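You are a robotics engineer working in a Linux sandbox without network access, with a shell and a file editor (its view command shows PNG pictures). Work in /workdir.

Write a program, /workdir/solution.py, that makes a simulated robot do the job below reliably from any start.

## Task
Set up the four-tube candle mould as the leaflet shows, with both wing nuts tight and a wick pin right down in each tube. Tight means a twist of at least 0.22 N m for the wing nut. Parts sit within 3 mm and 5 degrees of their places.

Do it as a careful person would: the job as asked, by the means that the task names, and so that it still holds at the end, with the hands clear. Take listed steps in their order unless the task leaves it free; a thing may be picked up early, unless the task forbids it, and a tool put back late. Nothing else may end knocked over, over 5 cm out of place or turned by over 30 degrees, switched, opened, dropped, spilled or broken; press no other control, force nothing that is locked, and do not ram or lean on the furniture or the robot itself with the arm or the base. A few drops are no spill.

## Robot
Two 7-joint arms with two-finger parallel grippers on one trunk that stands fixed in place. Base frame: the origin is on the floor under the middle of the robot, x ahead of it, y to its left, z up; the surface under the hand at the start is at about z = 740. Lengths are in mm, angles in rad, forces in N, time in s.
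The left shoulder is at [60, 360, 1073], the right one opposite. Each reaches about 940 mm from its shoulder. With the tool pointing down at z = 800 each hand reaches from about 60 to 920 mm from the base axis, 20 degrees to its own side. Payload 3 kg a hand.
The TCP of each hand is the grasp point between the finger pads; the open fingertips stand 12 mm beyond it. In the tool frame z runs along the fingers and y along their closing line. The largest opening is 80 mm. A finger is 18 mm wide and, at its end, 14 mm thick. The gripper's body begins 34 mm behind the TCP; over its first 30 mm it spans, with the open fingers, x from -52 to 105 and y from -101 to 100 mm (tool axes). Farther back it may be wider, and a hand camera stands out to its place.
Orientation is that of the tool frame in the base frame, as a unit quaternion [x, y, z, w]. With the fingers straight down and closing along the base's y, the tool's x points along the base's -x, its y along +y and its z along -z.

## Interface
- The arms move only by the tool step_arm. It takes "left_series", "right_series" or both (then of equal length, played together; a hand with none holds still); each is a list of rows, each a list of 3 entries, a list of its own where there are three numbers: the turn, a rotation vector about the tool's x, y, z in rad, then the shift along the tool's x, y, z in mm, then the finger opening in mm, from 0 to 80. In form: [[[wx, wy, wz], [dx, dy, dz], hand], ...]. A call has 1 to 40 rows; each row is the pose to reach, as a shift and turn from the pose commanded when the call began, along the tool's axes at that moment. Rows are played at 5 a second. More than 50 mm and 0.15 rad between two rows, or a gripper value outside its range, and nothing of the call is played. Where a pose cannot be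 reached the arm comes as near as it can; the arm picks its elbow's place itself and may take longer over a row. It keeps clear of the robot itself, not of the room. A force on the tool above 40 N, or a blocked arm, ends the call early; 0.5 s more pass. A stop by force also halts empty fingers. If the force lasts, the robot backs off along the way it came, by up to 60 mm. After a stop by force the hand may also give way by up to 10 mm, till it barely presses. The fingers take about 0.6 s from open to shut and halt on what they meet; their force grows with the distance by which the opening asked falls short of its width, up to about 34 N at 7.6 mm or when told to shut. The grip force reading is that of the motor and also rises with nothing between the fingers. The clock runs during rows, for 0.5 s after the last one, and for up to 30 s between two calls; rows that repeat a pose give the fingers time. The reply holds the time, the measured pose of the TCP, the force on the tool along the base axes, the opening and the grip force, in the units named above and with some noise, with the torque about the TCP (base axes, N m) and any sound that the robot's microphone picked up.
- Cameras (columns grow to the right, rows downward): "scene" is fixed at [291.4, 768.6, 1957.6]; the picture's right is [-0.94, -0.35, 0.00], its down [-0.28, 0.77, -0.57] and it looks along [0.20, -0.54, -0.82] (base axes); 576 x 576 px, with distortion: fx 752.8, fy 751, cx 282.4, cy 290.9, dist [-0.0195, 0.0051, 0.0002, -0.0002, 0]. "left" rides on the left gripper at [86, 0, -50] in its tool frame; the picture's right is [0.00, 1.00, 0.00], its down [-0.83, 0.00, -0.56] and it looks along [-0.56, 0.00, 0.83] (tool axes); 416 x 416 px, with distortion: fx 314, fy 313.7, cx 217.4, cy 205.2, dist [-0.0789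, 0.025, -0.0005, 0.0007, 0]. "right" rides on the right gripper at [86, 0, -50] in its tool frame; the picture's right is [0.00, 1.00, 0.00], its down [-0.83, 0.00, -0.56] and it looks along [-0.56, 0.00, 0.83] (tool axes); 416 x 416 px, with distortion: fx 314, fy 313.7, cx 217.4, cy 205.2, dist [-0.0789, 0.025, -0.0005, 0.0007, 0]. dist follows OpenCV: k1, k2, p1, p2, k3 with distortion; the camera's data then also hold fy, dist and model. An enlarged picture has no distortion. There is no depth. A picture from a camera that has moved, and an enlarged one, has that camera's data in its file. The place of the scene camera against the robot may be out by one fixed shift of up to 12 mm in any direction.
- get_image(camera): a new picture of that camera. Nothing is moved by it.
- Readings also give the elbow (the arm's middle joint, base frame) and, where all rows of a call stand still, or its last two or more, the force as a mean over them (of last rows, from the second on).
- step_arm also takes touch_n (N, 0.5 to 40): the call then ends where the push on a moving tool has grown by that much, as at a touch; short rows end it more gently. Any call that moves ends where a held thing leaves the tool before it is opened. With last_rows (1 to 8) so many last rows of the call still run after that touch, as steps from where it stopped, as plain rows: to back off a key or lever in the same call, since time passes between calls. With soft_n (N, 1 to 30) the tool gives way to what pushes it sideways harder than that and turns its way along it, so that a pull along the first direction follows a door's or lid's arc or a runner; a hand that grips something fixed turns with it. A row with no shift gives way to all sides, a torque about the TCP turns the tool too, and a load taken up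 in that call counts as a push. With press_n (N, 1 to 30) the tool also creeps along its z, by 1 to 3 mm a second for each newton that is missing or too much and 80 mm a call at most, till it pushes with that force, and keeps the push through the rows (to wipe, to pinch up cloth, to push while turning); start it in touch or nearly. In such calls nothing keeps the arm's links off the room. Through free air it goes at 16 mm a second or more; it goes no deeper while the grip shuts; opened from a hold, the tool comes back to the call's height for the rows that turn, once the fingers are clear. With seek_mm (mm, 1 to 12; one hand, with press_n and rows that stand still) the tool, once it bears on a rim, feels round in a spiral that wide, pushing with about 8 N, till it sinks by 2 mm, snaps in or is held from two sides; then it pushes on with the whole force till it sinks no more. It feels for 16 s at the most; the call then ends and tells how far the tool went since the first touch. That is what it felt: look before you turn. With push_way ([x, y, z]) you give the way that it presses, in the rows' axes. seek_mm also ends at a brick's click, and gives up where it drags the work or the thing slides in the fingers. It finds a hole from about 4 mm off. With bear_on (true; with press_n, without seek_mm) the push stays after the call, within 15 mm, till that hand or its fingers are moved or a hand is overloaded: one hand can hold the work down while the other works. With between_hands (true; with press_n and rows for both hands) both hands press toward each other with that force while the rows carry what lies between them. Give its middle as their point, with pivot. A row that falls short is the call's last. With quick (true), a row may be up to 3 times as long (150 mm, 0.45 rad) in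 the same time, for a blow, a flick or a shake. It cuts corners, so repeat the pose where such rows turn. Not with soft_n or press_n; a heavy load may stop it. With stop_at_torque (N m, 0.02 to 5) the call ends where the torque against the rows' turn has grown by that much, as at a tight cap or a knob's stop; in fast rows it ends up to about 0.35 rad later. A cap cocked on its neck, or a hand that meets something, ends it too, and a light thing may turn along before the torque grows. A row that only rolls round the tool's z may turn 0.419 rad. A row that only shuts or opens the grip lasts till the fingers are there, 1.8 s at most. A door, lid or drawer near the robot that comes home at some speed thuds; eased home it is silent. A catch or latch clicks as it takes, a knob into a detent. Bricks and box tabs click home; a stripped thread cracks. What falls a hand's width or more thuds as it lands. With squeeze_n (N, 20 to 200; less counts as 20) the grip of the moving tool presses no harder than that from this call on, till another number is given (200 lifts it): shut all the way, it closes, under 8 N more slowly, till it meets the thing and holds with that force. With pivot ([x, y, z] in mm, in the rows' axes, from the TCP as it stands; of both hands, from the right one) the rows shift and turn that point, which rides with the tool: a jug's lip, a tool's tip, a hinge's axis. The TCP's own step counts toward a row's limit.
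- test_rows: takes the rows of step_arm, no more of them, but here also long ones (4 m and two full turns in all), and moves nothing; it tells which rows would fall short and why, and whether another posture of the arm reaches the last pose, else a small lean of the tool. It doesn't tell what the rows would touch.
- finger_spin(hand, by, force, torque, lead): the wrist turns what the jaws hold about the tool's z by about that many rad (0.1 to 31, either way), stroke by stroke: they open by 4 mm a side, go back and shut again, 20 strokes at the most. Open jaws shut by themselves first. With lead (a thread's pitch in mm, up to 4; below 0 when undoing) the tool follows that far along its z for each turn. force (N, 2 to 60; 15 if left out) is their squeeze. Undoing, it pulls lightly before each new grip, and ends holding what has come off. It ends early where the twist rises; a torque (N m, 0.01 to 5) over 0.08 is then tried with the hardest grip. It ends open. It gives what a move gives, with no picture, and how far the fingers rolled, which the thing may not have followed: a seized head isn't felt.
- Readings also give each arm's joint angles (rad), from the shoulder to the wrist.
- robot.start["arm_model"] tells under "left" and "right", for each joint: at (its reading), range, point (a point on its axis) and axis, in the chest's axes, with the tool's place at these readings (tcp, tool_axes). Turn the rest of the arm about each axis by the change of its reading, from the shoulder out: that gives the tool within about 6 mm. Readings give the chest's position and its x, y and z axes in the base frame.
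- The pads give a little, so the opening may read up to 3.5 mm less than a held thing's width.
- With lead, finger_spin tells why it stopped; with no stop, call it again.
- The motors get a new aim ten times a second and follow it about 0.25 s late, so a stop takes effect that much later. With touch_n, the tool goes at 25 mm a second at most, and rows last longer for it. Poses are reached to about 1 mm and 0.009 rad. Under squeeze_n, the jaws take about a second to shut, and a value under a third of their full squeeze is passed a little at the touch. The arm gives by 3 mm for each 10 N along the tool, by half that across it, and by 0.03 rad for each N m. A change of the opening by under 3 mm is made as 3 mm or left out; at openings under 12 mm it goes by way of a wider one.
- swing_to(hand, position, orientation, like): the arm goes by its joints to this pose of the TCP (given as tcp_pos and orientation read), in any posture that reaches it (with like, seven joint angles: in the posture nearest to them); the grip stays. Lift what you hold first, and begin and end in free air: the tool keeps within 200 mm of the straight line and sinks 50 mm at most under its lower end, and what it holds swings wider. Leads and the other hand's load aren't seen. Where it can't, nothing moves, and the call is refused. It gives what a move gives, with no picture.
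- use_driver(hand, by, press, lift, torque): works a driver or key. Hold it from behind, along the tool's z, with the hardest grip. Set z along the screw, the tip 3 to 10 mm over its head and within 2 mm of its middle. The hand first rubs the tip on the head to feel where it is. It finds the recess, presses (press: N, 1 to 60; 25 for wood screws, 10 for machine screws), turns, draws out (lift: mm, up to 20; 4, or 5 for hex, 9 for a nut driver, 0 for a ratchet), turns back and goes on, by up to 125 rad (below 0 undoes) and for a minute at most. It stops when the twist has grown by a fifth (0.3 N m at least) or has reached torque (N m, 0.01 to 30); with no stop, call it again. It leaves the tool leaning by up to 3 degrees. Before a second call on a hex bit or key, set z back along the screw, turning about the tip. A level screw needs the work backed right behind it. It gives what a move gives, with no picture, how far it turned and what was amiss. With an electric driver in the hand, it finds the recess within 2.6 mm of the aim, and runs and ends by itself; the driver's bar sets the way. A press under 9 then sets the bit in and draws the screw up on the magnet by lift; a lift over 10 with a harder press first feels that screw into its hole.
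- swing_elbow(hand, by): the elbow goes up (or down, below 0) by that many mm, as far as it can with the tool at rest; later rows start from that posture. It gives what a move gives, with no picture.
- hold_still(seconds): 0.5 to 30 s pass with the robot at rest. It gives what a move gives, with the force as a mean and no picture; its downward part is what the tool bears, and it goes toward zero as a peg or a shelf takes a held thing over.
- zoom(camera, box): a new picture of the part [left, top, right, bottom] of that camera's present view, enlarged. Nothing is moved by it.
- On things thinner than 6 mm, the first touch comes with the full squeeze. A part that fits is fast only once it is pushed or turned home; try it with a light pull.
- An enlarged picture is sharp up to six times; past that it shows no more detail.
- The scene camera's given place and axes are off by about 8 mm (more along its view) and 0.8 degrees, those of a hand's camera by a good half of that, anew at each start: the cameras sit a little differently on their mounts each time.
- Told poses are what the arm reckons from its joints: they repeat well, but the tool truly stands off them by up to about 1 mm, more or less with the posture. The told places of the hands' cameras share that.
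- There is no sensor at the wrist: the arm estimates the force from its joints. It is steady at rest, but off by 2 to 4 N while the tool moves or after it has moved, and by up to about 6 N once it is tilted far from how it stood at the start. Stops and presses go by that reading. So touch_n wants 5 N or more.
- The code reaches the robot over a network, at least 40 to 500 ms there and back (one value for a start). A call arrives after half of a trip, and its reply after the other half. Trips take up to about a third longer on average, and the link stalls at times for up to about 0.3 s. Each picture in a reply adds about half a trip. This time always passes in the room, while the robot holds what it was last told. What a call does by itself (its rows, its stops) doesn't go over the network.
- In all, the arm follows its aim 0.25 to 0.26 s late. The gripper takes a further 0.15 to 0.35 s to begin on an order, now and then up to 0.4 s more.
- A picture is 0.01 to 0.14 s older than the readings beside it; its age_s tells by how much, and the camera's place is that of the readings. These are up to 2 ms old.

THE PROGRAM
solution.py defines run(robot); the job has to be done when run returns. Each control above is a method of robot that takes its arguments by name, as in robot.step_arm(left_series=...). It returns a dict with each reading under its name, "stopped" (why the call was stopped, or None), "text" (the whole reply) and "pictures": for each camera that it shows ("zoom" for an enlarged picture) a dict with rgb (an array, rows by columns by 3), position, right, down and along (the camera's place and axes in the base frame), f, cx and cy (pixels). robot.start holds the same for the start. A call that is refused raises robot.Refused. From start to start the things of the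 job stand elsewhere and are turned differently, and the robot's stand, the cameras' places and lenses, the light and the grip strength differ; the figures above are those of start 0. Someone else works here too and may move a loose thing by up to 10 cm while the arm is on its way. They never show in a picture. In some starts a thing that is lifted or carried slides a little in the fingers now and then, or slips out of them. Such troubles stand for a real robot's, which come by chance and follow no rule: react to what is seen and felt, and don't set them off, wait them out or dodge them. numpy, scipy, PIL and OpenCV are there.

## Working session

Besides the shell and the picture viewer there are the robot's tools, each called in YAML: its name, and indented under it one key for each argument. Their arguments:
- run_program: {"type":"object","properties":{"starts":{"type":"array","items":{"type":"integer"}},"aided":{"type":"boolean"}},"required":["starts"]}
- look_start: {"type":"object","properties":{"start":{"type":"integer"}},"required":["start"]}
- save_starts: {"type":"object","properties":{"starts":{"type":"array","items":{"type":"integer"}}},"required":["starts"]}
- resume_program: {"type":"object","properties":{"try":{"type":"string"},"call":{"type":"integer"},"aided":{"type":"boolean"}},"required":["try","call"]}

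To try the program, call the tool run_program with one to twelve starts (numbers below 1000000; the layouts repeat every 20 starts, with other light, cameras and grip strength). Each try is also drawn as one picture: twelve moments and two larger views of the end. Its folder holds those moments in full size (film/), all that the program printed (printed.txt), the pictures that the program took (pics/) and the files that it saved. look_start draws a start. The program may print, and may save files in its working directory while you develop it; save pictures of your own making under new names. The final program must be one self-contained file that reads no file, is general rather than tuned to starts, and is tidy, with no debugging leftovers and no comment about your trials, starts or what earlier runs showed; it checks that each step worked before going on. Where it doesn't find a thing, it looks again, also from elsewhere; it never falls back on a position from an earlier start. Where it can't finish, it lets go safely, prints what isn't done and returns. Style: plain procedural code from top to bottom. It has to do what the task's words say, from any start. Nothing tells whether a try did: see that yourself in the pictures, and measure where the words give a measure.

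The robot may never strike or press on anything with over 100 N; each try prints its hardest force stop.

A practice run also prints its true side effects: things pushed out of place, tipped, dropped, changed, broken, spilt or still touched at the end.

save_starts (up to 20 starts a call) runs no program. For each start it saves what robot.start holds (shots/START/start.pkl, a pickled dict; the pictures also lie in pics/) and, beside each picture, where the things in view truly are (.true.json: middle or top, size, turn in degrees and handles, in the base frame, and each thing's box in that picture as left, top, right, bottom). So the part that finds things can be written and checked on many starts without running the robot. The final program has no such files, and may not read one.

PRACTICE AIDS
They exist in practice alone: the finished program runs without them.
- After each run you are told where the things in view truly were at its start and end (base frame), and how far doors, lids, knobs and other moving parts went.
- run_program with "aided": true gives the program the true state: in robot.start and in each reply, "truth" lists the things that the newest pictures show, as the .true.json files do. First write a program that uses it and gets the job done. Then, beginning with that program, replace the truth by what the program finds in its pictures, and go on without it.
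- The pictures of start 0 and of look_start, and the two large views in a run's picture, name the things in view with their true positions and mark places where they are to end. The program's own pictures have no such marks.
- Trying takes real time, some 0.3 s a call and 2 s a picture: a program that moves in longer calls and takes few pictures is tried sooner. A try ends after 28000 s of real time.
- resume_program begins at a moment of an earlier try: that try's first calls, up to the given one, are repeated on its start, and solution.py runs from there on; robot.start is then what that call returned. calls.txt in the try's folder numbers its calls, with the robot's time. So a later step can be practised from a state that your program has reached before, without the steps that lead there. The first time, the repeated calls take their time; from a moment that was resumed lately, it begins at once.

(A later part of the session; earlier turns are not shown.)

```bash
cd /workdir && ls src dev runs | head -150 && wc -l src/*.py && cat dev/rep.sh dev/build.sh
```

```text
dev:
ba0.py
ba1.py
build.sh
collect.py
dbg.py
drop.py
e_search.py
ed.py
exp_twist.py
fm.py
lib.py
meas.py
mk_find.py
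mont.py
near.py
post.py
r1.py
rep.sh
shapefit.py
t_cal.py
t_cnt.py
t_fall.py
t_find.py
t_pin.py
t_plan.py
t_search.py
t_spin.py
t_spin2.py
t_spin3.py
t_study.py
v_fall.py
v_none.py
when_moved.py
why.py
why2.py
why3.py
why_route.py
x_nut.py
x_reach.py
x_sway.py
x_swing.py
xlib.py

runs:
002_start1
003_start10
004_start4
005_start4
006_start0
006_start1
006_start2
006_start3
006_start4
006_start5
006_start6
006_start7
006_start8
006_start9
007_start10
007_start11
007_start12
007_start13
007_start14
007_start15
007_start16
007_start17
007_start18
007_start19
008_start8
009_start0
009_start4
009_start9
010_start0
010_start4
010_start5
010_start9
011_start0
012_start0
013_start0
014_start0
015_start0
015_start16
016_start0
017_start1
017_start16
017_start18
017_start3
017_start5
017_start9
018_start4
019_start1
019_start11
019_start12
019_start15
019_start18
019_start19
019_start2
019_start4
019_start6
019_start8
020_start20
020_start27
020_start30
020_start31
020_start33
020_start34
020_start37
021_start17
022_start21
022_start22
022_start24
022_start26
022_start28
022_start35
022_start51
023_start23
023_start25
023_start41
023_start44
023_start46
023_start55
023_start71
024_start29
024_start32
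024_start36
024_start38
024_start39
024_start61
024_start75
025_start40
025_start42
025_start47
025_start48
025_start52
025_start81
025_start95
026_start40
027_start40
028_start115
028_start43
028_start50
028_start53
028_start54
028_start57
028_start72
029_start63
029_start65
029_start69
029_start74
  278 src/10_core.py
   76 src/20_calibrate.py
  146 src/30_parts.py
  187 src/40_sight.py
  172 src/45_search.py
  377 src/50_plan.py
  128 src/60_look.py
  243 src/70_handle.py
  121 src/75_nuts.py
   85 src/80_steps.py
   68 src/85_push.py
   99 src/90_run.py
 1980 total
#!/bin/bash
# short report of a batch
cd /workdir
for r in runs/$1_start*; do echo "== ${r#runs/} $(grep REAL $r/log.txt | cut -d']' -f2) seeks $(grep -c seek_mm $r/log.txt) twists $(awk '/STROKE/{t=$8} /CHECKPOINT/{if(t!="")printf "%s ",t; t=""}' $r/log.txt)"
grep -nE "Setback|leant|thud|its limit|Traceback|  posture" $r/log.txt | sed -E 's/PRINT //; s/\{.*\} //; s/F \[.*open/open/' | cut -c1-${2:-170} | head -${3:-8}; done
#!/bin/bash
cd /workdir; cat src/*.py > solution.py; for f in "$@"; do cat dev/$f.py >> solution.py; done; python3 -m py_compile solution.py && python3 -m pyflakes solution.py 2>/dev/null | head; wc -l solution.py
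```

```bash
cd /workdir && cat src/10_core.py src/30_parts.py
```

```text
"""Set up the four-tube candle mould: tip formers, tubes, trough, spacers, wing nuts and wick pins, in that order.

The hands' cameras find each thing by matching the edges and colours of its shape. For each seat in the mould a hand
and a grip are chosen that keep clear of everything else; a fallen part is stood up first. Each part is lined up by
sight, lowered by touch and looked at again in its seat, and a step that has failed is taken up anew.

Lengths are in mm and angles in degrees, but for joint angles; poses are 4 x 4 matrices in the base frame.
"""
from itertools import product

import cv2
import numpy as np
from scipy.optimize import least_squares
from scipy.spatial.transform import Rotation

HANDS = ("left", "right")
OTHER = {"left": "right", "right": "left"}
SIDE = {"left": 1.0, "right": -1.0}
UP = np.array([0.0, 0.0, 1.0])
TABLE = 740.0
TRAY = TABLE + 4.0

ARM = {hand: {"grip": 80.0, "mount": np.zeros(6), "held": None} for hand in HANDS}
WORLD = {}
THINGS = []
FAILED_POSES = []
HAND_SKINS = {}


class Trouble(Exception):
    """A step did not work out."""


# ---------------------------------------------------------------- geometry

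def turn(axis, degrees):
    return Rotation.from_rotvec(np.radians(degrees) * np.asarray(axis, float)).as_matrix()


def rot_z(degrees):
    return turn(UP, degrees)


def pose(position, rotation=np.eye(3)):
    matrix = np.eye(4)
    matrix[:3, :3], matrix[:3, 3] = rotation, position
    return matrix


def apply(matrix, points):
    return np.asarray(points, float) @ matrix[:3, :3].T + matrix[:3, 3]


def shifted(matrix, offset):
    return pose(matrix[:3, 3] + offset, matrix[:3, :3])


def unit(vectors):
    return vectors / (np.linalg.norm(vectors, axis=-1, keepdims=True) + 1e-12)


def heading(vector):
    return np.degrees(np.arctan2(vector[1], vector[0]))


def wrap(degrees, period=360.0):
    return (degrees + period / 2) % period - period / 2


def alike(first, second, millimetres, degrees):
    """Whether two poses differ by less than a distance and an angle."""
    cosine = (np.trace(first[:3, :3].T @ second[:3, :3]) - 1) / 2
    return np.linalg.norm(first[:3, 3] - second[:3, 3]) < millimetres and cosine > np.cos(np.radians(degrees))


def tool_down(yaw, pitch=0.0):
    """Fingers down; a positive pitch lifts the camera and points the fingers to its side."""
    return rot_z(yaw) @ np.diag([-1.0, 1.0, -1.0]) @ turn([0, 1, 0], pitch)


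def middle_yaw(hand, matrix):
    """The yaw at which the wrist is in the middle of its roll, at the place of a tool pose."""
    return heading(matrix[:3, 3] - [60, 360 * SIDE[hand], 0]) - 45 * SIDE[hand]


def tool_yaw(hand, matrix):
    """The yaw of a tool pose, counted within the span that the wrist can roll through."""
    middle = middle_yaw(hand, matrix)
    return middle + wrap(heading(matrix[:3, 1]) - 90 - middle)


# ---------------------------------------------------------------- arms

def forward(hand, angles):
    """The tool's pose, and each joint's axis and a point on it, at these joint angles."""
    model = WORLD["arm_model"][hand]
    turns = Rotation.from_rotvec(unit(np.array(model["axis"])) * (angles - model["at"])[:, None]).as_matrix()
    chain, axes, points = pose(WORLD["chest"]), [], []
    for axis, point, rotation in zip(model["axis"], model["point"], turns):
        axes.append(chain[:3, :3] @ axis)
        points.append(apply(chain, point))
        chain = chain @ pose(point - rotation @ point, rotation)
    return chain @ pose(model["tcp"], np.array(model["tool_axes"]).T), np.array(axes), np.array(points)


def posture(hand, target, near=None, swivel=0.0):
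    """Joint angles for a tool pose, clear of the joint limits; None if there are none.

    The elbow is on top, unless the search sets out from angles near by, or swivel lets it wander sideways.
    """
    low, high = (np.array(WORLD["arm_model"][hand]["range"]) + [0.04, -0.04]).T
    low[3] = 0.6 if near is None else min(0.6, near[3])
    azimuth = middle_yaw(hand, target) + 45 * SIDE[hand]
    roll = SIDE[hand] * (tool_yaw(hand, target) - azimuth)
    elbow_on_top = np.array([-SIDE[hand] * np.radians(azimuth), 0.3, 0, 2.0, 0, 0.8, np.radians(roll)])
    angles = elbow_on_top if near is None else near
    ease, misses = np.array([1, 1, swivel, 1, 1, 1, 1]), [np.inf] * 4
    while len(misses) < 5 or misses[-1] < 0.8 * misses[-5]:
        tool, axes, points = forward(hand, angles)
        error = np.r_[(target[:3, 3] - tool[:3, 3]) / 300,
                      Rotation.from_matrix(target[:3, :3] @ tool[:3, :3].T).as_rotvec()]
        misses.append(np.linalg.norm(error))
        if misses[-1] < 0.003:
            return angles
        free, motions = ease, np.c_[np.cross(axes, tool[:3, 3] - points) / 300, axes].T
        for _ in range(2):
            jacobian = motions * free
            step = free * (jacobian.T @ np.linalg.solve(jacobian @ jacobian.T + 0.002 * np.eye(6), error))
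            free = free * ~((angles <= low) & (step < 0) | (angles >= high) & (step > 0))
        angles = np.clip(angles + step * 0.5 / max(0.5, np.abs(step).max()), low, high)
    return None


def any_posture(hand, target, near=None):
    angles = posture(hand, target, near)
    return posture(hand, target, near, 0.4) if angles is None else angles


def hand_boxes(opening):
    """Boxes in the tool frame that hold the hand: four for the fingers, then the rest."""
    inner = opening / 2
    spans = [((-9, inner, -9), (9, inner + 14, 12)), ((-9, -inner - 14, -9), (9, -inner, 12)),
             ((-11, inner, -36), (11, inner + 27, -9)), ((-11, -inner - 27, -36), (11, -inner, -9)),
             ((-22, -103, -102), (22, 103, -34)), ((-53, -19, -80), (-20, 19, -38)),
             ((74, -17, -78), (110, 17, -38)), ((20, -12, -90), (80, 12, -55))]
    return np.array(spans, float)


def note(reply):
    """Keep the readings of a reply."""
    for hand in HANDS:
        rotation = Rotation.from_quat(reply[hand + "_orientation"]).as_matrix()
        ARM[hand].update(pose=pose(reply[hand + "_tcp_pos"], rotation),
                         opening=reply[hand + "_opening"],
                         force=np.array(reply[hand + "_wrist_force"]),
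                         moment=np.array(reply[hand + "_moment"]),
                         angles=np.array(reply[hand + "_joint angles"]))
        if ARM[hand]["held"]:
            ARM[hand]["held"]["place"] = ARM[hand]["pose"] @ ARM[hand]["hold"]
    return reply


def path(hand, start, end, stride=35.0):
    """Tool poses along a straight line, rolling the way round that the wrist allows."""
    yaws = tool_yaw(hand, start), tool_yaw(hand, end)
    first, last = rot_z(-yaws[0]) @ start[:3, :3], rot_z(-yaws[1]) @ end[:3, :3]
    lean = Rotation.from_matrix(last @ first.T).as_rotvec()
    shift = end[:3, 3] - start[:3, 3]
    roll = wrap(yaws[1] - yaws[0]) if alike(start, end, np.inf, 70) else yaws[1] - yaws[0]
    count = int(max(np.linalg.norm(shift) / stride, (np.radians(abs(roll)) + np.linalg.norm(lean)) / 0.13)) + 1
    return [pose(start[:3, 3] + share * shift,
                 rot_z(yaws[0] + share * roll) @ Rotation.from_rotvec(share * lean).as_matrix() @ first)
            for share in np.arange(1, count + 1) / count]


def play(robot, paths, **options):
    """Play a list of tool poses for one hand or both, and return why it stopped, if it did."""
    length = max(len(poses) for poses in paths.values())
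    bases = {hand: ARM[hand]["pose"] for hand in paths}
    done = 0
    while done < length:
        series, count = {}, min(40, length - done)
        for hand, poses in paths.items():
            steps = [np.linalg.inv(bases[hand]) @ poses[min(k, len(poses) - 1)] for k in range(done, done + count)]
            turns = [Rotation.from_matrix(step[:3, :3]).as_rotvec() for step in steps]
            series[hand] = [[w.tolist(), step[:3, 3].tolist(), float(ARM[hand]["grip"])]
                            for w, step in zip(turns, steps)]
            count = min([count] + [k + 1 for k, w in enumerate(turns) if np.linalg.norm(w) > 2.9])
        reply = note(robot.step_arm(**{hand + "_series": rows[:count] for hand, rows in series.items()}, **options))
        if reply["stopped"]:
            return reply["stopped"]
        done += count
        bases = {hand: poses[min(done, len(poses)) - 1] for hand, poses in paths.items()}
    return None


def move(robot, hand, *targets, stride=35.0, rest=1, **options):
    """Go through the given tool poses in straight lines."""
    poses, start = [], ARM[hand]["pose"]
    for target in targets:
        poses += path(hand, start, target, stride)
        start = target
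    return play(robot, {hand: poses + poses[-1:] * rest}, **options)


def fingers(robot, hand, opening):
    ARM[hand]["grip"] = opening
    play(robot, {hand: [ARM[hand]["pose"]]})


def is_at(hand, target, millimetres):
    return alike(ARM[hand]["pose"], target, millimetres, 3)


# ---------------------------------------------------------------- cameras

def view_of(hand, picture):
    """A picture together with the place of its camera, as told."""
    left, _, right = np.linalg.svd(np.array([picture["right"], picture["down"], picture["along"]]).T)
    return {"hand": hand, "rgb": np.asarray(picture["rgb"]), "told": pose(picture["position"], left @ right),
            "focal": np.array([picture["f"], picture.get("fy", picture["f"])]),
            "centre": np.array([picture["cx"], picture["cy"]]) - 0.5,
            "dist": np.array(picture.get("dist", np.zeros(5)), float),
            "tool": ARM[hand]["pose"], "opening": ARM[hand]["opening"]}


def mounted(view, mount):
    """The view with its camera's true place: mount is a shift in mm and a turn in 1/300 rad."""
    return dict(view, camera=view["told"] @ pose(mount[:3], Rotation.from_rotvec(mount[3:] / 300).as_matrix()))


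def project(view, points):
    local = (np.asarray(points, float) - view["camera"][:3, 3]) @ view["camera"][:3, :3]
    depth = np.maximum(local[..., 2], 1e-3)
    x, y = np.clip(local[..., 0] / depth, -1.5, 1.5), np.clip(local[..., 1] / depth, -1.5, 1.5)
    k1, k2, p1, p2, k3 = view["dist"]
    r2 = x * x + y * y
    scale = 1 + r2 * (k1 + r2 * (k2 + r2 * k3))
    bent = np.stack([x * scale + 2 * p1 * x * y + p2 * (r2 + 2 * x * x),
                     y * scale + p1 * (r2 + 2 * y * y) + 2 * p2 * x * y], -1)
    return view["centre"] + view["focal"] * bent


def rays(view, pixels):
    flat = (np.asarray(pixels, float).reshape(-1, 1, 2) - view["centre"]) / view["focal"]
    flat = cv2.undistortPoints(flat, np.eye(3), view["dist"]).reshape(-1, 2)
    return unit(np.c_[flat, np.ones(len(flat))] @ view["camera"][:3, :3].T)


def picture(robot, hand):
    return mounted(view_of(hand, robot.get_image(camera=hand)["pictures"][hand]), ARM[hand]["mount"])


def close_up(robot, hand, points, margin=12.0):
    """An enlarged picture that takes in these points, as far as the camera sees them."""
    lens = ARM[hand]["lens"]
    now = mounted(dict(lens, told=ARM[hand]["pose"] @ np.linalg.inv(lens["tool"]) @ lens["told"]), ARM[hand]["mount"])
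    size = lens["rgb"].shape[0]
    pixels = np.clip(project(now, points).reshape(-1, 2), 0, size)
    half = np.clip(np.ptp(pixels, axis=0).max() / 2 + margin, size / 12, size / 2)
    middle = np.clip((pixels.min(0) + pixels.max(0)) / 2, half, size - half)
    reply = robot.zoom(camera=hand, box=[int(round(v)) for v in np.r_[middle - half, middle + half]])
    return mounted(view_of(hand, reply["pictures"]["zoom"]), ARM[hand]["mount"])


def aim(point, distance, yaw, pitch):
    """The tool pose from which the hand's camera looks at a point."""
    rotation, eye, gaze = tool_down(yaw, pitch), np.array([86, 0, -50]), np.array([-0.5625, 0, 0.8268])
    return pose(np.asarray(point, float) - rotation @ (eye + distance * gaze), rotation)


def wake(robot):
    """Keep what the start tells about the arms and their cameras."""
    WORLD["arm_model"] = robot.start["arm_model"]
    WORLD["chest"] = np.array(robot.start["chest position"])
    note(robot.start)
    for hand in HANDS:
        ARM[hand]["lens"] = view_of(hand, robot.start["pictures"][hand])


# ---------------------------------------------------------------- the shapes of the things

def lathe(profile, colour, x=0.0):
    """A turned piece: a polygon of (radius, height) round an upright axis. Colour None cuts it out."""
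    return {"outline": np.array(profile, float), "colour": colour, "place": pose([x, 0, 0]), "span": None}


def rod(radius, low, high, colour, x=0.0):
    return lathe([(0, low), (radius, low), (radius, high), (0, high)], colour, x)


def plate(xs, ys, span, colour, corner=0.0):
    """A level rectangle with rounded corners, between two heights."""
    outline = []
    for k, (i, j) in enumerate(((1, 1), (0, 1), (0, 0), (1, 0))):
        angles = np.radians(90 * k + np.linspace(0, 90, 4 if corner else 1))
        centre = np.array([xs[i] + corner * (1 - 2 * i), ys[j] + corner * (1 - 2 * j)])
        outline += list(centre + corner * np.c_[np.cos(angles), np.sin(angles)])
    return {"outline": np.array(outline), "colour": colour, "place": np.eye(4), "span": span}


def fin(outline, thickness, colour):
    """An upright polygon of (x, height)."""
    return {"outline": np.array(outline, float), "colour": colour, "place": pose([0, 0, 0], turn([1, 0, 0], 90)),
            "span": (-thickness / 2, thickness / 2)}


def within(outline, u, v):
    odd = np.zeros(np.shape(u), bool)
    for (u0, v0), (u1, v1) in zip(outline, np.roll(outline, -1, 0)):
        if v0 != v1:
            odd ^= ((v0 > v) != (v1 > v)) & (u < u0 + (v - v0) * (u1 - u0) / (v1 - v0))
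    return odd


def solid_at(pieces, points):
    solid = np.zeros(points.shape[:-1], bool)
    for piece in pieces:
        x, y, z = np.moveaxis(apply(np.linalg.inv(piece["place"]), points), -1, 0)
        if piece["span"] is None:
            inside = within(piece["outline"], np.hypot(x, y), z)
        else:
            inside = within(piece["outline"], x, y) & (z > piece["span"][0]) & (z < piece["span"][1])
        solid = solid | inside if piece["colour"] else solid & ~inside
    return solid


def along_outline(outline, spacing):
    """Points along a polygon, and its direction at each."""
    points, ways = [], []
    for start, end in zip(outline, np.roll(outline, -1, 0)):
        count = int(np.ceil(np.linalg.norm(end - start) / spacing))
        points += [start + (end - start) * (k + 0.5) / count for k in range(count)]
        ways += [unit(end - start)] * count
    return np.array(points), np.array(ways)


def ring(radius, height, spacing):
    count = max(int(2 * np.pi * radius / spacing), 10)
    angles = 2 * np.pi * np.arange(count) / count
    return (np.c_[radius * np.cos(angles), radius * np.sin(angles), np.full(count, height)],
            np.c_[-np.sin(angles), np.cos(angles), np.zeros(count)])


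def piece_edges(piece, spacing, eye=None):
    """Points on a piece's edges with their directions; with an eye, also on its round sides' outlines."""
    outline, place = piece["outline"], piece["place"]
    if piece["span"] is None:
        curves = [ring(radius, height, spacing) for radius, height in outline if radius > 0]
        for (radius, low), (other, high) in zip(outline, np.roll(outline, -1, 0)):
            if eye is not None and piece["colour"] and radius == other > 0 and high > low:
                gaze = eye[:2] - place[:2, 3]
                heights = np.arange(low + spacing / 2, high, spacing)
                for side in (-1, 1):
                    angle = np.radians(heading(gaze)) + side * np.arccos(min(radius / (np.hypot(*gaze) + 1e-6), 1))
                    line = heights[:, None] * UP + radius * np.array([np.cos(angle), np.sin(angle), 0])
                    curves.append((line, 0 * line + UP))
    else:
        points, ways = along_outline(outline, spacing)
        curves = [(np.c_[points, np.full(len(points), level)], np.c_[ways, np.zeros(len(ways))])
                  for level in piece["span"]]
    points, ways = (np.concatenate(column) for column in zip(*curves))
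    return apply(place, points), ways @ place[:3, :3].T


def piece_skin(piece, spacing):
    """Points spread over a piece's surface."""
    rim, _ = along_outline(piece["outline"], spacing)
    if piece["span"] is None:
        points = [ring(radius, height, spacing)[0] for radius, height in rim if radius > 0]
    else:
        low, high = piece["span"]
        lines = [np.arange(a + spacing / 2, b, spacing) for a, b in zip(rim.min(0), rim.max(0))]
        grid, levels = np.stack(np.meshgrid(*lines), -1), np.linspace(low, high, int((high - low) / spacing) + 2)
        face = grid[within(piece["outline"], grid[..., 0], grid[..., 1])]
        points = [np.c_[face, np.full(len(face), level)] for level in (low, high)]
        points += [np.c_[rim, np.full(len(rim), level)] for level in levels]
    return apply(piece["place"], np.concatenate(points))


def shape(pieces, spacing):
    """A thing's pieces, with points on its surface, the colour at each, and a box round it."""
    cuts = [dict(piece, colour="any") for piece in pieces if not piece["colour"]]
    skins = [(piece_skin(piece, 1.5 * spacing), piece["colour"]) for piece in pieces if piece["colour"]]
    skin = np.concatenate([points for points, _ in skins])
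    colours = np.concatenate([[colour] * len(points) for points, colour in skins])
    kept = ~solid_at(cuts, skin - 0.01 * UP) & ~solid_at(cuts, skin + 0.01 * UP)
    edges = np.concatenate([piece_edges(piece, 1.5)[0] for piece in pieces])
    return {"pieces": pieces, "spacing": spacing, "skin": skin[kept], "colours": colours[kept], "edges": edges,
            "box": np.array([edges.min(0), edges.max(0)])}


SLOTS = (-78.0, -26.0, 26.0, 78.0)
STUDS = (-125.0, 125.0)
WING = np.array([(7.5, 2), (16, 5), (20.6, 12.7), (20.6, 20.4), (17, 23), (12.6, 20.6), (6.5, 12)])

SHAPES = {
    "frame": shape(
        [plate((-140, 140), (-42.5, 42.5), (0, 14), "green", 7)]
        + [lathe([(0, 6), (20.5, 6), (20.5, 12), (21.9, 14), (0, 14)], None, x) for x in SLOTS]
        + [lathe([(0, 14), (7, 14), (7, 128), (4, 128), (4, 161.8), (2.9, 162.8), (0, 162.8)], "any", x)
           for x in STUDS], 3.0),
    "former": shape([lathe([(1.9, 0), (20, 0), (20, 18), (14.65, 18), (14.65, 27), (12.85, 30), (11.8, 30), (1.9, 18)],
                           "red")], 1.8),
    "tube": shape([lathe([(14.95, 0), (17, 0), (17, 110), (14.95, 110)], "steel")], 2.0),
    "trough": shape(
        [plate((-138, 138), (-28, 28), (0, 9.2), "grey", 7), plate((-107, 107), (-28, 28), (9.2, 24.6), "grey"),
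         plate((-104, 104), (-25, 25), (9.2, 24.6), None)]
        + [lathe([(0, 0), (17.4, 0), (17.4, 6), (14.4, 6), (14.4, 8), (15.4, 9.2), (0, 9.2)], None, x) for x in SLOTS]
        + [lathe([(0, 0), (4.8, 0), (4.8, 8), (5.8, 9.2), (0, 9.2)], None, x) for x in STUDS], 3.0),
    "spacer": shape([lathe([(5.6, 0), (9, 0), (9, 17), (5.6, 17), (4.5, 15.9), (4.5, 1.1)], "white")], 1.2),
    "nut": shape([lathe([(4.3, 0), (8, 0), (8, 12), (4.3, 12)], "brass"),
                  fin(WING, 3.8, "brass"), fin(WING * [-1, 1], 3.8, "brass")], 1.2),
    "pin": shape([lathe([(0, 3.4), (6.5, 3.4), (6.5, 29), (5, 31.5), (0, 31.5)], "dark"), rod(1.5, -121.5, -3.5, "any"),
                  plate((-18.8, 18.8), (-2.5, 2.5), (0, 3.4), "brass"),
                  fin([(-11, -3.5), (11, -3.5), (14, 0), (-14, 0)], 5, "brass")], 1.5),
    "block": shape([plate((-112.5, 112.5), (-23, 23), (0, 44), "wood", 4)], 4.0),
    "left tray": shape([plate((-150, 150), (-125, 125), (0, 12), "teal", 19),
                        plate((-145, 145), (-120, 120), (4, 12), None, 14)], 4.0),
    "right tray": shape([plate((-160, 160), (-125, 125), (0, 12), "teal", 19),
                         plate((-155, 155), (-120, 120), (4, 12), None, 14)], 4.0),
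    "leaflet": shape([dict(plate((0, 305), (-210, 210), (-1, 0), "white"),
                           place=pose([0, 0, 4], turn([0, 1, 0], -60)))], 6.0),
}
```

```bash
cd /workdir && cat src/40_sight.py src/45_search.py
```

```text
# ---------------------------------------------------------------- seeing things

# Each colour's span of log(red / green), of log(blue / green) and of log(brightness / the picture's usual one).
COLOURS = {"red": ((0.45, 9), (-0.25, 9), (-9, 9)), "green": ((-0.36, -0.03), (-0.13, 0.11), (-9, 0.4)),
           "brass": ((0.0, 0.5), (-9, -0.36), (-9, 9)), "wood": ((0.04, 0.3), (-0.42, -0.12), (0.2, 9)),
           "dark": ((-0.2, 0.14), (0.0, 0.28), (-9, 0.0)), "white": ((-0.16, 0.12), (-0.1, 0.17), (0.3, 9)),
           "grey": ((-0.17, 0.11), (-0.05, 0.22), (-0.3, 9)), "teal": ((-9, -0.38), (-0.1, 9), (-9, 9)),
           "steel": ((-0.6, 0.2), (-0.08, 0.3), (-9, 9))}


def things(*kinds):
    return [thing for thing in THINGS if thing["kind"] in kinds]


def middle_of(thing):
    return apply(thing["place"], SHAPES[thing["kind"]]["box"].mean(0))


def skin_of(thing):
    return apply(thing["place"], SHAPES[thing["kind"]]["skin"])


def carry_parts(thing):
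    """The parts that sit in a thing, if it is the frame, moved along to where that is."""
    parts = [part for part in THINGS if "seat" in part and thing["kind"] == "frame"]
    for part in parts:
        part["place"] = thing["place"] @ part["seat"]
    return parts


def unhidden(points, eye, screens):
    """Which points an eye sees past the given things."""
    steps = np.r_[0.7:30:1.0, 30:220:2.5]
    ways, seen = unit(eye - points), np.ones(len(points), bool)
    for screen in screens:
        low, high = SHAPES[screen["kind"]]["box"]
        near = np.linalg.norm(np.cross(middle_of(screen) - points, ways), axis=1) < np.linalg.norm(high - low) / 2
        samples = apply(np.linalg.inv(screen["place"]), points[near, None] + ways[near, None] * steps[:, None])
        solid = ((samples > low) & (samples < high)).all(-1)
        solid[solid] = solid_at(SHAPES[screen["kind"]]["pieces"], samples[solid])
        seen[near] &= ~solid.any(1)
    return seen


def edges_of(thing, eye):
    """Points on a thing's edges and outline as an eye would have them, and the directions there."""
    form, place = SHAPES[thing["kind"]], thing["place"]
    curves = [piece_edges(piece, form["spacing"], apply(np.linalg.inv(place), eye)) for piece in form["pieces"]]
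    points, ways = (np.concatenate(column) for column in zip(*curves))
    return apply(place, points), ways @ place[:3, :3].T


def shown(view, thing, points):
    """Which of a thing's points a view shows; a view with a focus shows only what is near that."""
    seen = in_sight(view, project(view, points))
    if "focus" in view:
        seen &= np.linalg.norm(points - view["focus"], axis=1) < view["reach"]
    screens = [thing] + [other for other in THINGS if other is not thing]
    seen[seen] = unhidden(points[seen], view["camera"][:3, 3], screens)
    return seen


def edge_map(image, blur, power):
    """Edge strength at each pixel as a vector at twice the gradient's angle; power 1 levels all strong edges."""
    smooth = cv2.GaussianBlur(image.astype(np.float32), (0, 0), blur)
    gx, gy = cv2.Scharr(smooth, cv2.CV_32F, 1, 0), cv2.Scharr(smooth, cv2.CV_32F, 0, 1)
    xx, yy, xy = (gx * gx).sum(-1), (gy * gy).sum(-1), (gx * gy).sum(-1)
    grain = 4 * np.percentile(np.append((xx + yy)[xx + yy > 0], np.float32(1)), 35)
    return np.stack([xx - yy, 2 * xy], -1) / grain / ((xx + yy) / grain + 1)[..., None] ** power


def edge_codes(ways):
    """What edge_map gives on an edge that runs along each of these flat directions."""
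    x, y = np.moveaxis(unit(ways), -1, 0)
    return np.stack([y * y - x * x, -2 * x * y], -1)


def colour_map(view, colour):
    """How surely each pixel has a colour, from 0 to 1."""
    red, green, blue = np.moveaxis(np.log(cv2.GaussianBlur(view["rgb"].astype(np.float32), (0, 0), 0.7) + 4), -1, 0)
    light = np.logaddexp(np.logaddexp(red, green), blue)
    sureness = np.ones_like(red)
    for value, (low, high), soft in zip((red - green, blue - green, light - np.median(light)), COLOURS[colour],
                                        (0.06, 0.06, 0.2)):
        sureness *= np.clip(np.minimum(value - low, high - value) / soft + 0.5, 0, 1)
    return sureness


def look_up(image, pixels):
    """An image's values at rows of pixels."""
    return cv2.remap(image, pixels.astype(np.float32), None, cv2.INTER_LINEAR)


def outline_in(view, thing):
    """The points on a thing's edges that a view shows, with their pixels and edge codes."""
    curves = [edges_of(part, view["camera"][:3, 3]) for part in [thing] + carry_parts(thing)]
    points, ways = (np.concatenate(column) for column in zip(*curves))
    seen = shown(view, thing, points)
    pixels = project(view, points[seen])
    return points[seen], pixels, edge_codes(project(view, points[seen] + 0.1 * ways[seen]) - pixels)


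def nudge(step, pivot):
    """The motion by a shift in mm and a turn in degrees, both given in the frame of the pivot."""
    return pivot @ pose(step[:3], turn(step[3:], 1.0)) @ np.linalg.inv(pivot)


def fit(thing, views, slack, pivot=None):
    """Move a thing's place a little, till its edges lie on those in the pictures.

    slack is how far it is likely to be off along and round the pivot's axes, by default level ones at its middle.
    """
    random = np.random.default_rng(0)
    pivot = pose(skin_of(thing).mean(0)) if pivot is None else pivot
    slack, start = np.array(slack, float), thing["place"]
    mean = np.zeros(6)
    for share, runs in ((1.0, 2), (0.45, 3), (0.08, 1)):
        base, terms = mean, []
        for view in views:
            points, pixels, codes = outline_in(view, thing)
            if len(points) > 8:
                slopes = np.stack([project(view, apply(nudge(0.1 * step, pivot), points)) - pixels
                                   for step in np.eye(6)]) / 0.1
                reach = share * np.sqrt(((slack[:, None, None] * slopes) ** 2).sum(0).mean())
                kept = slice(None, None, len(points) * len(views) // 1200 + 1)
                terms.append((edge_map(view["rgb"], np.clip(reach / 5, 0.9, 3.5), 0.85), pixels[kept], codes[kept],
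                              slopes[:, kept]))
        if not terms:
            return

        def merit(trials):
            total = sum(np.einsum("tpc,pc->t", look_up(edges, pixels + np.tensordot(trials - base, slopes, 1)), codes)
                        for edges, pixels, codes, slopes in terms)
            return np.log(np.maximum(total, 1e-3)) - 0.004 * ((trials / (slack + 1e-9)) ** 2).sum(1)

        ends = [base]
        for _ in range(runs):
            mean, spread = base, np.diag(share * slack)
            for _ in range(7):
                trials = mean + random.normal(size=(250, 6)) @ spread
                best = trials[np.argsort(-merit(trials))[:20]]
                spread = np.linalg.qr((best - 0.5 * best[0] - 0.5 * best.mean(0)) / np.sqrt(20), mode="r")
                mean = 0.5 * best[0] + 0.5 * best.mean(0)
            ends.append(mean)
        mean = ends[np.argmax(merit(np.array(ends)))]
        thing["place"] = nudge(mean, pivot) @ start


def matches(thing, views, blur):
    """How well the pictures bear out each visible point on a thing's edges, from -1 to 1."""
    values = [np.zeros(5)]
    for view in views:
        _, pixels, codes = outline_in(view, thing)
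        if len(pixels):
            values.append((look_up(edge_map(view["rgb"], blur, 1.0), pixels[None])[0] * codes).sum(-1))
    return np.concatenate(values)


def support(thing, views):
    """How well the pictures bear out a thing where it is thought to be, from 0 to 1."""
    return matches(thing, views, 0.9).mean()


def fit_spin(pin, views, span):
    """Turn a pin about its own axis, by up to a span of degrees, till its crossbar is where the pictures have it."""
    guess, merits = pin["place"], {}
    for angle in range(-span, span + 1, 3):
        pin["place"] = guess @ pose([0, 0, 0], rot_z(angle))
        merits[angle] = (matches(pin, views, 1.5) - 0.4).sum() - 0.05 * abs(angle)
    pin["place"] = guess @ pose([0, 0, 0], rot_z(max(merits, key=merits.get)))
    fit(pin, views, (0.5, 0.5, 0.5, 0.3, 0.3, 2), pin["place"])


def colour_share(thing, views):
    """How much of a thing's visible surface has its colour in the pictures."""
    colours, shares = SHAPES[thing["kind"]]["colours"], []
    for colour in set(colours) - {"any"}:
        skin = skin_of(thing)[colours == colour]
        skin, values = skin[::len(skin) // 200 + 1], [np.zeros(1)]
        for view in views:
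            pixels = project(view, skin[shown(view, thing, skin)])
            if len(pixels):
                values.append(look_up(colour_map(view, colour), pixels[None])[0])
        shares.append(np.concatenate(values).mean())
    return np.mean(shares)


# ---------------------------------------------------------------- finding things

def rest(height, tip, yaws, slack, cue=(-999, 999)):
    """One way to lie on the table: the origin's height, the turn about x, the yaws to try, how far such a guess
    may be off, and between which of its own heights the thing is best told."""
    return {"place": pose([0, 0, height], turn([1, 0, 0], tip)), "yaws": yaws, "slack": slack, "cue": cue}


FLOOR = (TABLE + TRAY) / 2
ROUND, HALF, FULL = [0], range(0, 180, 3), range(0, 360, 15)
RESTS = {
    "frame": [rest(TABLE, 0, HALF, (2, 2, 0.5, 0, 0, 2), (0, 15))],
    "leaflet": [rest(TABLE, 0, range(-30, 31, 2), (3, 6, 0.5, 0, 0, 1.5), (0, 22))],
    "left tray": [rest(TABLE, 0, HALF, (2, 2, 0.3, 0, 0, 2))],
    "right tray": [rest(TABLE, 0, HALF, (2, 2, 0.3, 0, 0, 2))],
    "block": [rest(TRAY, 0, HALF, (2, 2, 1, 0, 0, 2))],
    "trough": [rest(FLOOR, 0, HALF, (2, 2, 2, 0, 0, 2)), rest(FLOOR + 8, 0, HALF, (3, 3, 5, 9, 9, 2)),
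               rest(FLOOR + 28, 90, range(0, 360, 3), (3, 3, 3, 3, 3, 2))],
    "former": [rest(FLOOR, 0, ROUND, (2, 2, 2, 0, 0, 0)), rest(FLOOR + 20, 90, FULL, (2, 2, 2, 0, 0, 8)),
               rest(FLOOR + 26.4, 121, FULL, (2, 2, 2, 3, 3, 8)), rest(FLOOR + 30, 180, ROUND, (2, 2, 2, 0, 0, 0))],
    "tube": [rest(FLOOR, 0, ROUND, (2, 2, 2, 0, 0, 0)), rest(FLOOR + 17, 90, HALF, (3, 3, 2, 2, 2, 3))],
    "spacer": [rest(FLOOR, 0, ROUND, (2, 2, 2, 0, 0, 0)), rest(FLOOR + 9, 90, range(0, 180, 20), (2, 2, 2, 0, 0, 10))],
    "nut": [rest(FLOOR, 0, range(0, 180, 15), (2, 2, 2, 0, 0, 8)), rest(FLOOR + 8, 90, FULL, (2, 2, 2, 6, 6, 8))],
    "pin": [rest(TRAY + 129, 0, range(0, 180, 15), (2, 2, 3, 1.5, 1.5, 8), (-5, 99)),
            rest(TABLE + 9, 90, range(0, 360, 10), (2, 2, 3, 7, 7, 5), (-50, 99)),
            rest(TABLE + 17, 90, range(0, 360, 10), (2, 2, 3, 7, 7, 5), (-50, 99)),
            rest(TABLE + 154, 0, range(0, 180, 15), (2, 2, 4, 4, 4, 8), (-5, 99))],
}


def under_leaflet(points):
    for leaflet in things("leaflet"):
        x, y, _ = np.moveaxis(apply(np.linalg.inv(leaflet["place"]), points), -1, 0)
        return (x > -5) & (np.abs(y) < 205)
    return np.zeros(points.shape[:-1], bool)


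def table_map(views, middle, half):
    """A chart of a part of the table, whose layers are made from the views as they are needed."""
    xs, ys = (centre + np.arange(-reach, reach + 1.0, 2.0) for centre, reach in zip(middle, half))
    hidden = under_leaflet(np.stack(np.broadcast_arrays(xs, ys[:, None], 0), -1))
    return {"views": views, "xs": xs, "ys": ys, "open": ~hidden, "layers": {}}


def layer(chart, height, colour):
    """What the views agree on at one height: a colour's sureness, or for None the edges."""
    if (height, colour) not in chart["layers"]:
        total, count = 0.0, 1.0
        for view in chart["views"]:
            image = colour_map(view, colour) if colour else view["rgb"]
            flat, seen = flattened(view, cv2.GaussianBlur(image, (0, 0), 0.5), chart["xs"], chart["ys"], height)
            if seen.any():
                seen = cv2.erode(seen.astype(np.float32), np.ones((3, 3)))[..., None]
                total = total + seen * (flat[..., None] if colour else edge_map(flat, 0.6, 1.0))
                count = count + seen
        blank = np.zeros((len(chart["ys"]), len(chart["xs"]), 1 if colour else 2), np.float32)
        chart["layers"][height, colour] = blank + total / count
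    return chart["layers"][height, colour]


def cues(kind, resting):
    """Marks by which a resting thing is told from above: colour, points, their weight and, on edges, directions."""
    thing, (low, high) = {"kind": kind, "place": resting["place"]}, resting["cue"]
    eyes = [middle_of(thing) + 600 * UP + 120 * rot_z(yaw)[0] for yaw in (45, 135, 225, 315)]

    def plain(points_by_eye):
        heights = apply(np.linalg.inv(thing["place"]), points_by_eye[0])[:, 2]
        sights = sum(unhidden(points, eye, [thing]) for points, eye in zip(points_by_eye, eyes))
        return (sights >= 3) & (heights >= low) & (heights <= high)

    points, ways = edges_of(thing, np.mean(eyes, 0))
    kept = plain([edges_of(thing, eye)[0] for eye in eyes]) & (np.abs(ways[:, 2]) < 0.7)
    marks = [(None, points[kept], 1 / kept.sum(), ways[kept])]
    colours = set(SHAPES[kind]["colours"]) - {"any"}
    for colour in sorted(colours):
        points = skin_of(thing)[SHAPES[kind]["colours"] == colour]
        points = points[plain([points] * len(eyes))]
        marks.append((colour, points, 1 / len(colours) / len(points), None))
    return marks


def hints(chart, kind, resting):
    """The things resting in this way that the chart looks most like, each with a measure of that likeness."""
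    marks = cues(kind, resting)
    best = np.full((len(chart["ys"]), len(chart["xs"])), -9.0)
    best_yaw = np.zeros(best.shape)
    for yaw in resting["yaws"]:
        edges, colours = np.zeros((2,) + best.shape, np.float32)
        for colour, points, weight, ways in marks:
            cells = np.rint(points @ rot_z(yaw).T / [2, 2, 8 if colour else 4]).astype(int)
            values = np.ones((len(points), 1)) if colour else edge_codes((ways @ rot_z(yaw).T)[:, :2])
            half = np.abs(cells[:, :2]).max()
            for level in np.unique(cells[:, 2]):
                here = cells[:, 2] == level
                field = layer(chart, level * (8 if colour else 4), colour)
                for channel in range(values.shape[1]):
                    kernel = np.zeros((2 * half + 1, 2 * half + 1), np.float32)
                    np.add.at(kernel, (cells[here, 1] + half, cells[here, 0] + half), weight * values[here, channel])
                    total = colours if colour else edges
                    total += cv2.filter2D(field[..., channel], -1, kernel, borderType=cv2.BORDER_CONSTANT)
        score = edges * colours * chart["open"]
        best_yaw[score > best] = yaw
        best = np.maximum(best, score)
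    rows, columns = np.nonzero(best == cv2.dilate(best, np.ones((11, 11))))
    order = np.argsort(-best[rows, columns])[:25]
    for row, column in zip(rows[order], columns[order]):
        place = pose([chart["xs"][column], chart["ys"][row], 0], rot_z(best_yaw[row, column])) @ resting["place"]
        yield best[row, column], {"kind": kind, "place": place, "slack": resting["slack"]}


def best_views(views, thing, count):
    """Those views that show most of a thing, and from nearest."""
    points = skin_of(thing)[::20]
    worth = [in_sight(view, project(view, points)).mean() / np.linalg.norm(view["camera"][:3, 3] - points.mean(0))
             for view in views]
    return [views[k] for k in np.argsort(worth)[::-1][:count] if worth[k] > 0]


def overlap(thing, other):
    """Whether two things would take up the same room."""
    points = apply(np.linalg.inv(other["place"]), skin_of(thing)[::3])
    low, high = SHAPES[other["kind"]]["box"]
    if thing["kind"] == other["kind"]:
        return np.linalg.norm(skin_of(thing).mean(0) - skin_of(other).mean(0)) < 0.8 * (high - low).min() + 6
    points = points[((points > low) & (points < high)).all(1)]
    sunk = solid_at(SHAPES[other["kind"]]["pieces"], points + 2.5 * UP)
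    return sunk.sum() > 0.02 * len(SHAPES[thing["kind"]]["skin"])


def depth_of(thing):
    """How far a thing, leaving aside a pin's thin rod, would reach into the table or tray under it."""
    points = skin_of(thing)[SHAPES[thing["kind"]]["colours"] != "any"]
    return floor_at(points.mean(0)) - points[:, 2].min()


def possible(thing):
    """Whether there is room for a thing at the place where it seems to be."""
    if thing["kind"] not in HOLDS:
        return True
    others = [other for other in THINGS if other is not thing and (thing["kind"], other["kind"]) != ("pin", "block")]
    hidden = under_leaflet(skin_of(thing)).mean() > 0.4
    return depth_of(thing) < 5 and not hidden and not any(overlap(thing, other) for other in others)


def settle(thing):
    """Put a part that seems to be just over or in the floor right on it."""
    if thing["kind"] in HOLDS and abs(depth_of(thing)) < 4:
        thing["place"] = shifted(thing["place"], depth_of(thing) * UP)


def search(chart, kind, count):
    """Add up to so many things of a kind that the chart shows to the known ones, and return them."""
    likely, chosen = [], []
    for resting in RESTS[kind]:
        hinted = [each for k, each in enumerate(hints(chart, kind, resting)) if k <= count or possible(each[1])]
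        for hint, thing in hinted[:count + 4]:
            views = best_views(chart["views"], thing, 5)
            fit(thing, views, resting["slack"])
            edges = support(thing, views)
            settle(thing)
            if possible(thing) and edges > 0.4 and colour_share(thing, views) > (0.24 if edges < 0.75 else 0.1):
                likely.append((hint * edges, edges, thing))
        chosen = []
        for _, edges, thing in sorted(likely, key=lambda entry: -entry[0]):
            if len(chosen) < count and not any(overlap(thing, other) for _, other in chosen):
                chosen.append((edges, thing))
        if len(chosen) == count and min(edges for edges, _ in chosen) > 0.53:
            break
    THINGS.extend(thing for _, thing in chosen)
    return [thing for _, thing in chosen]
```

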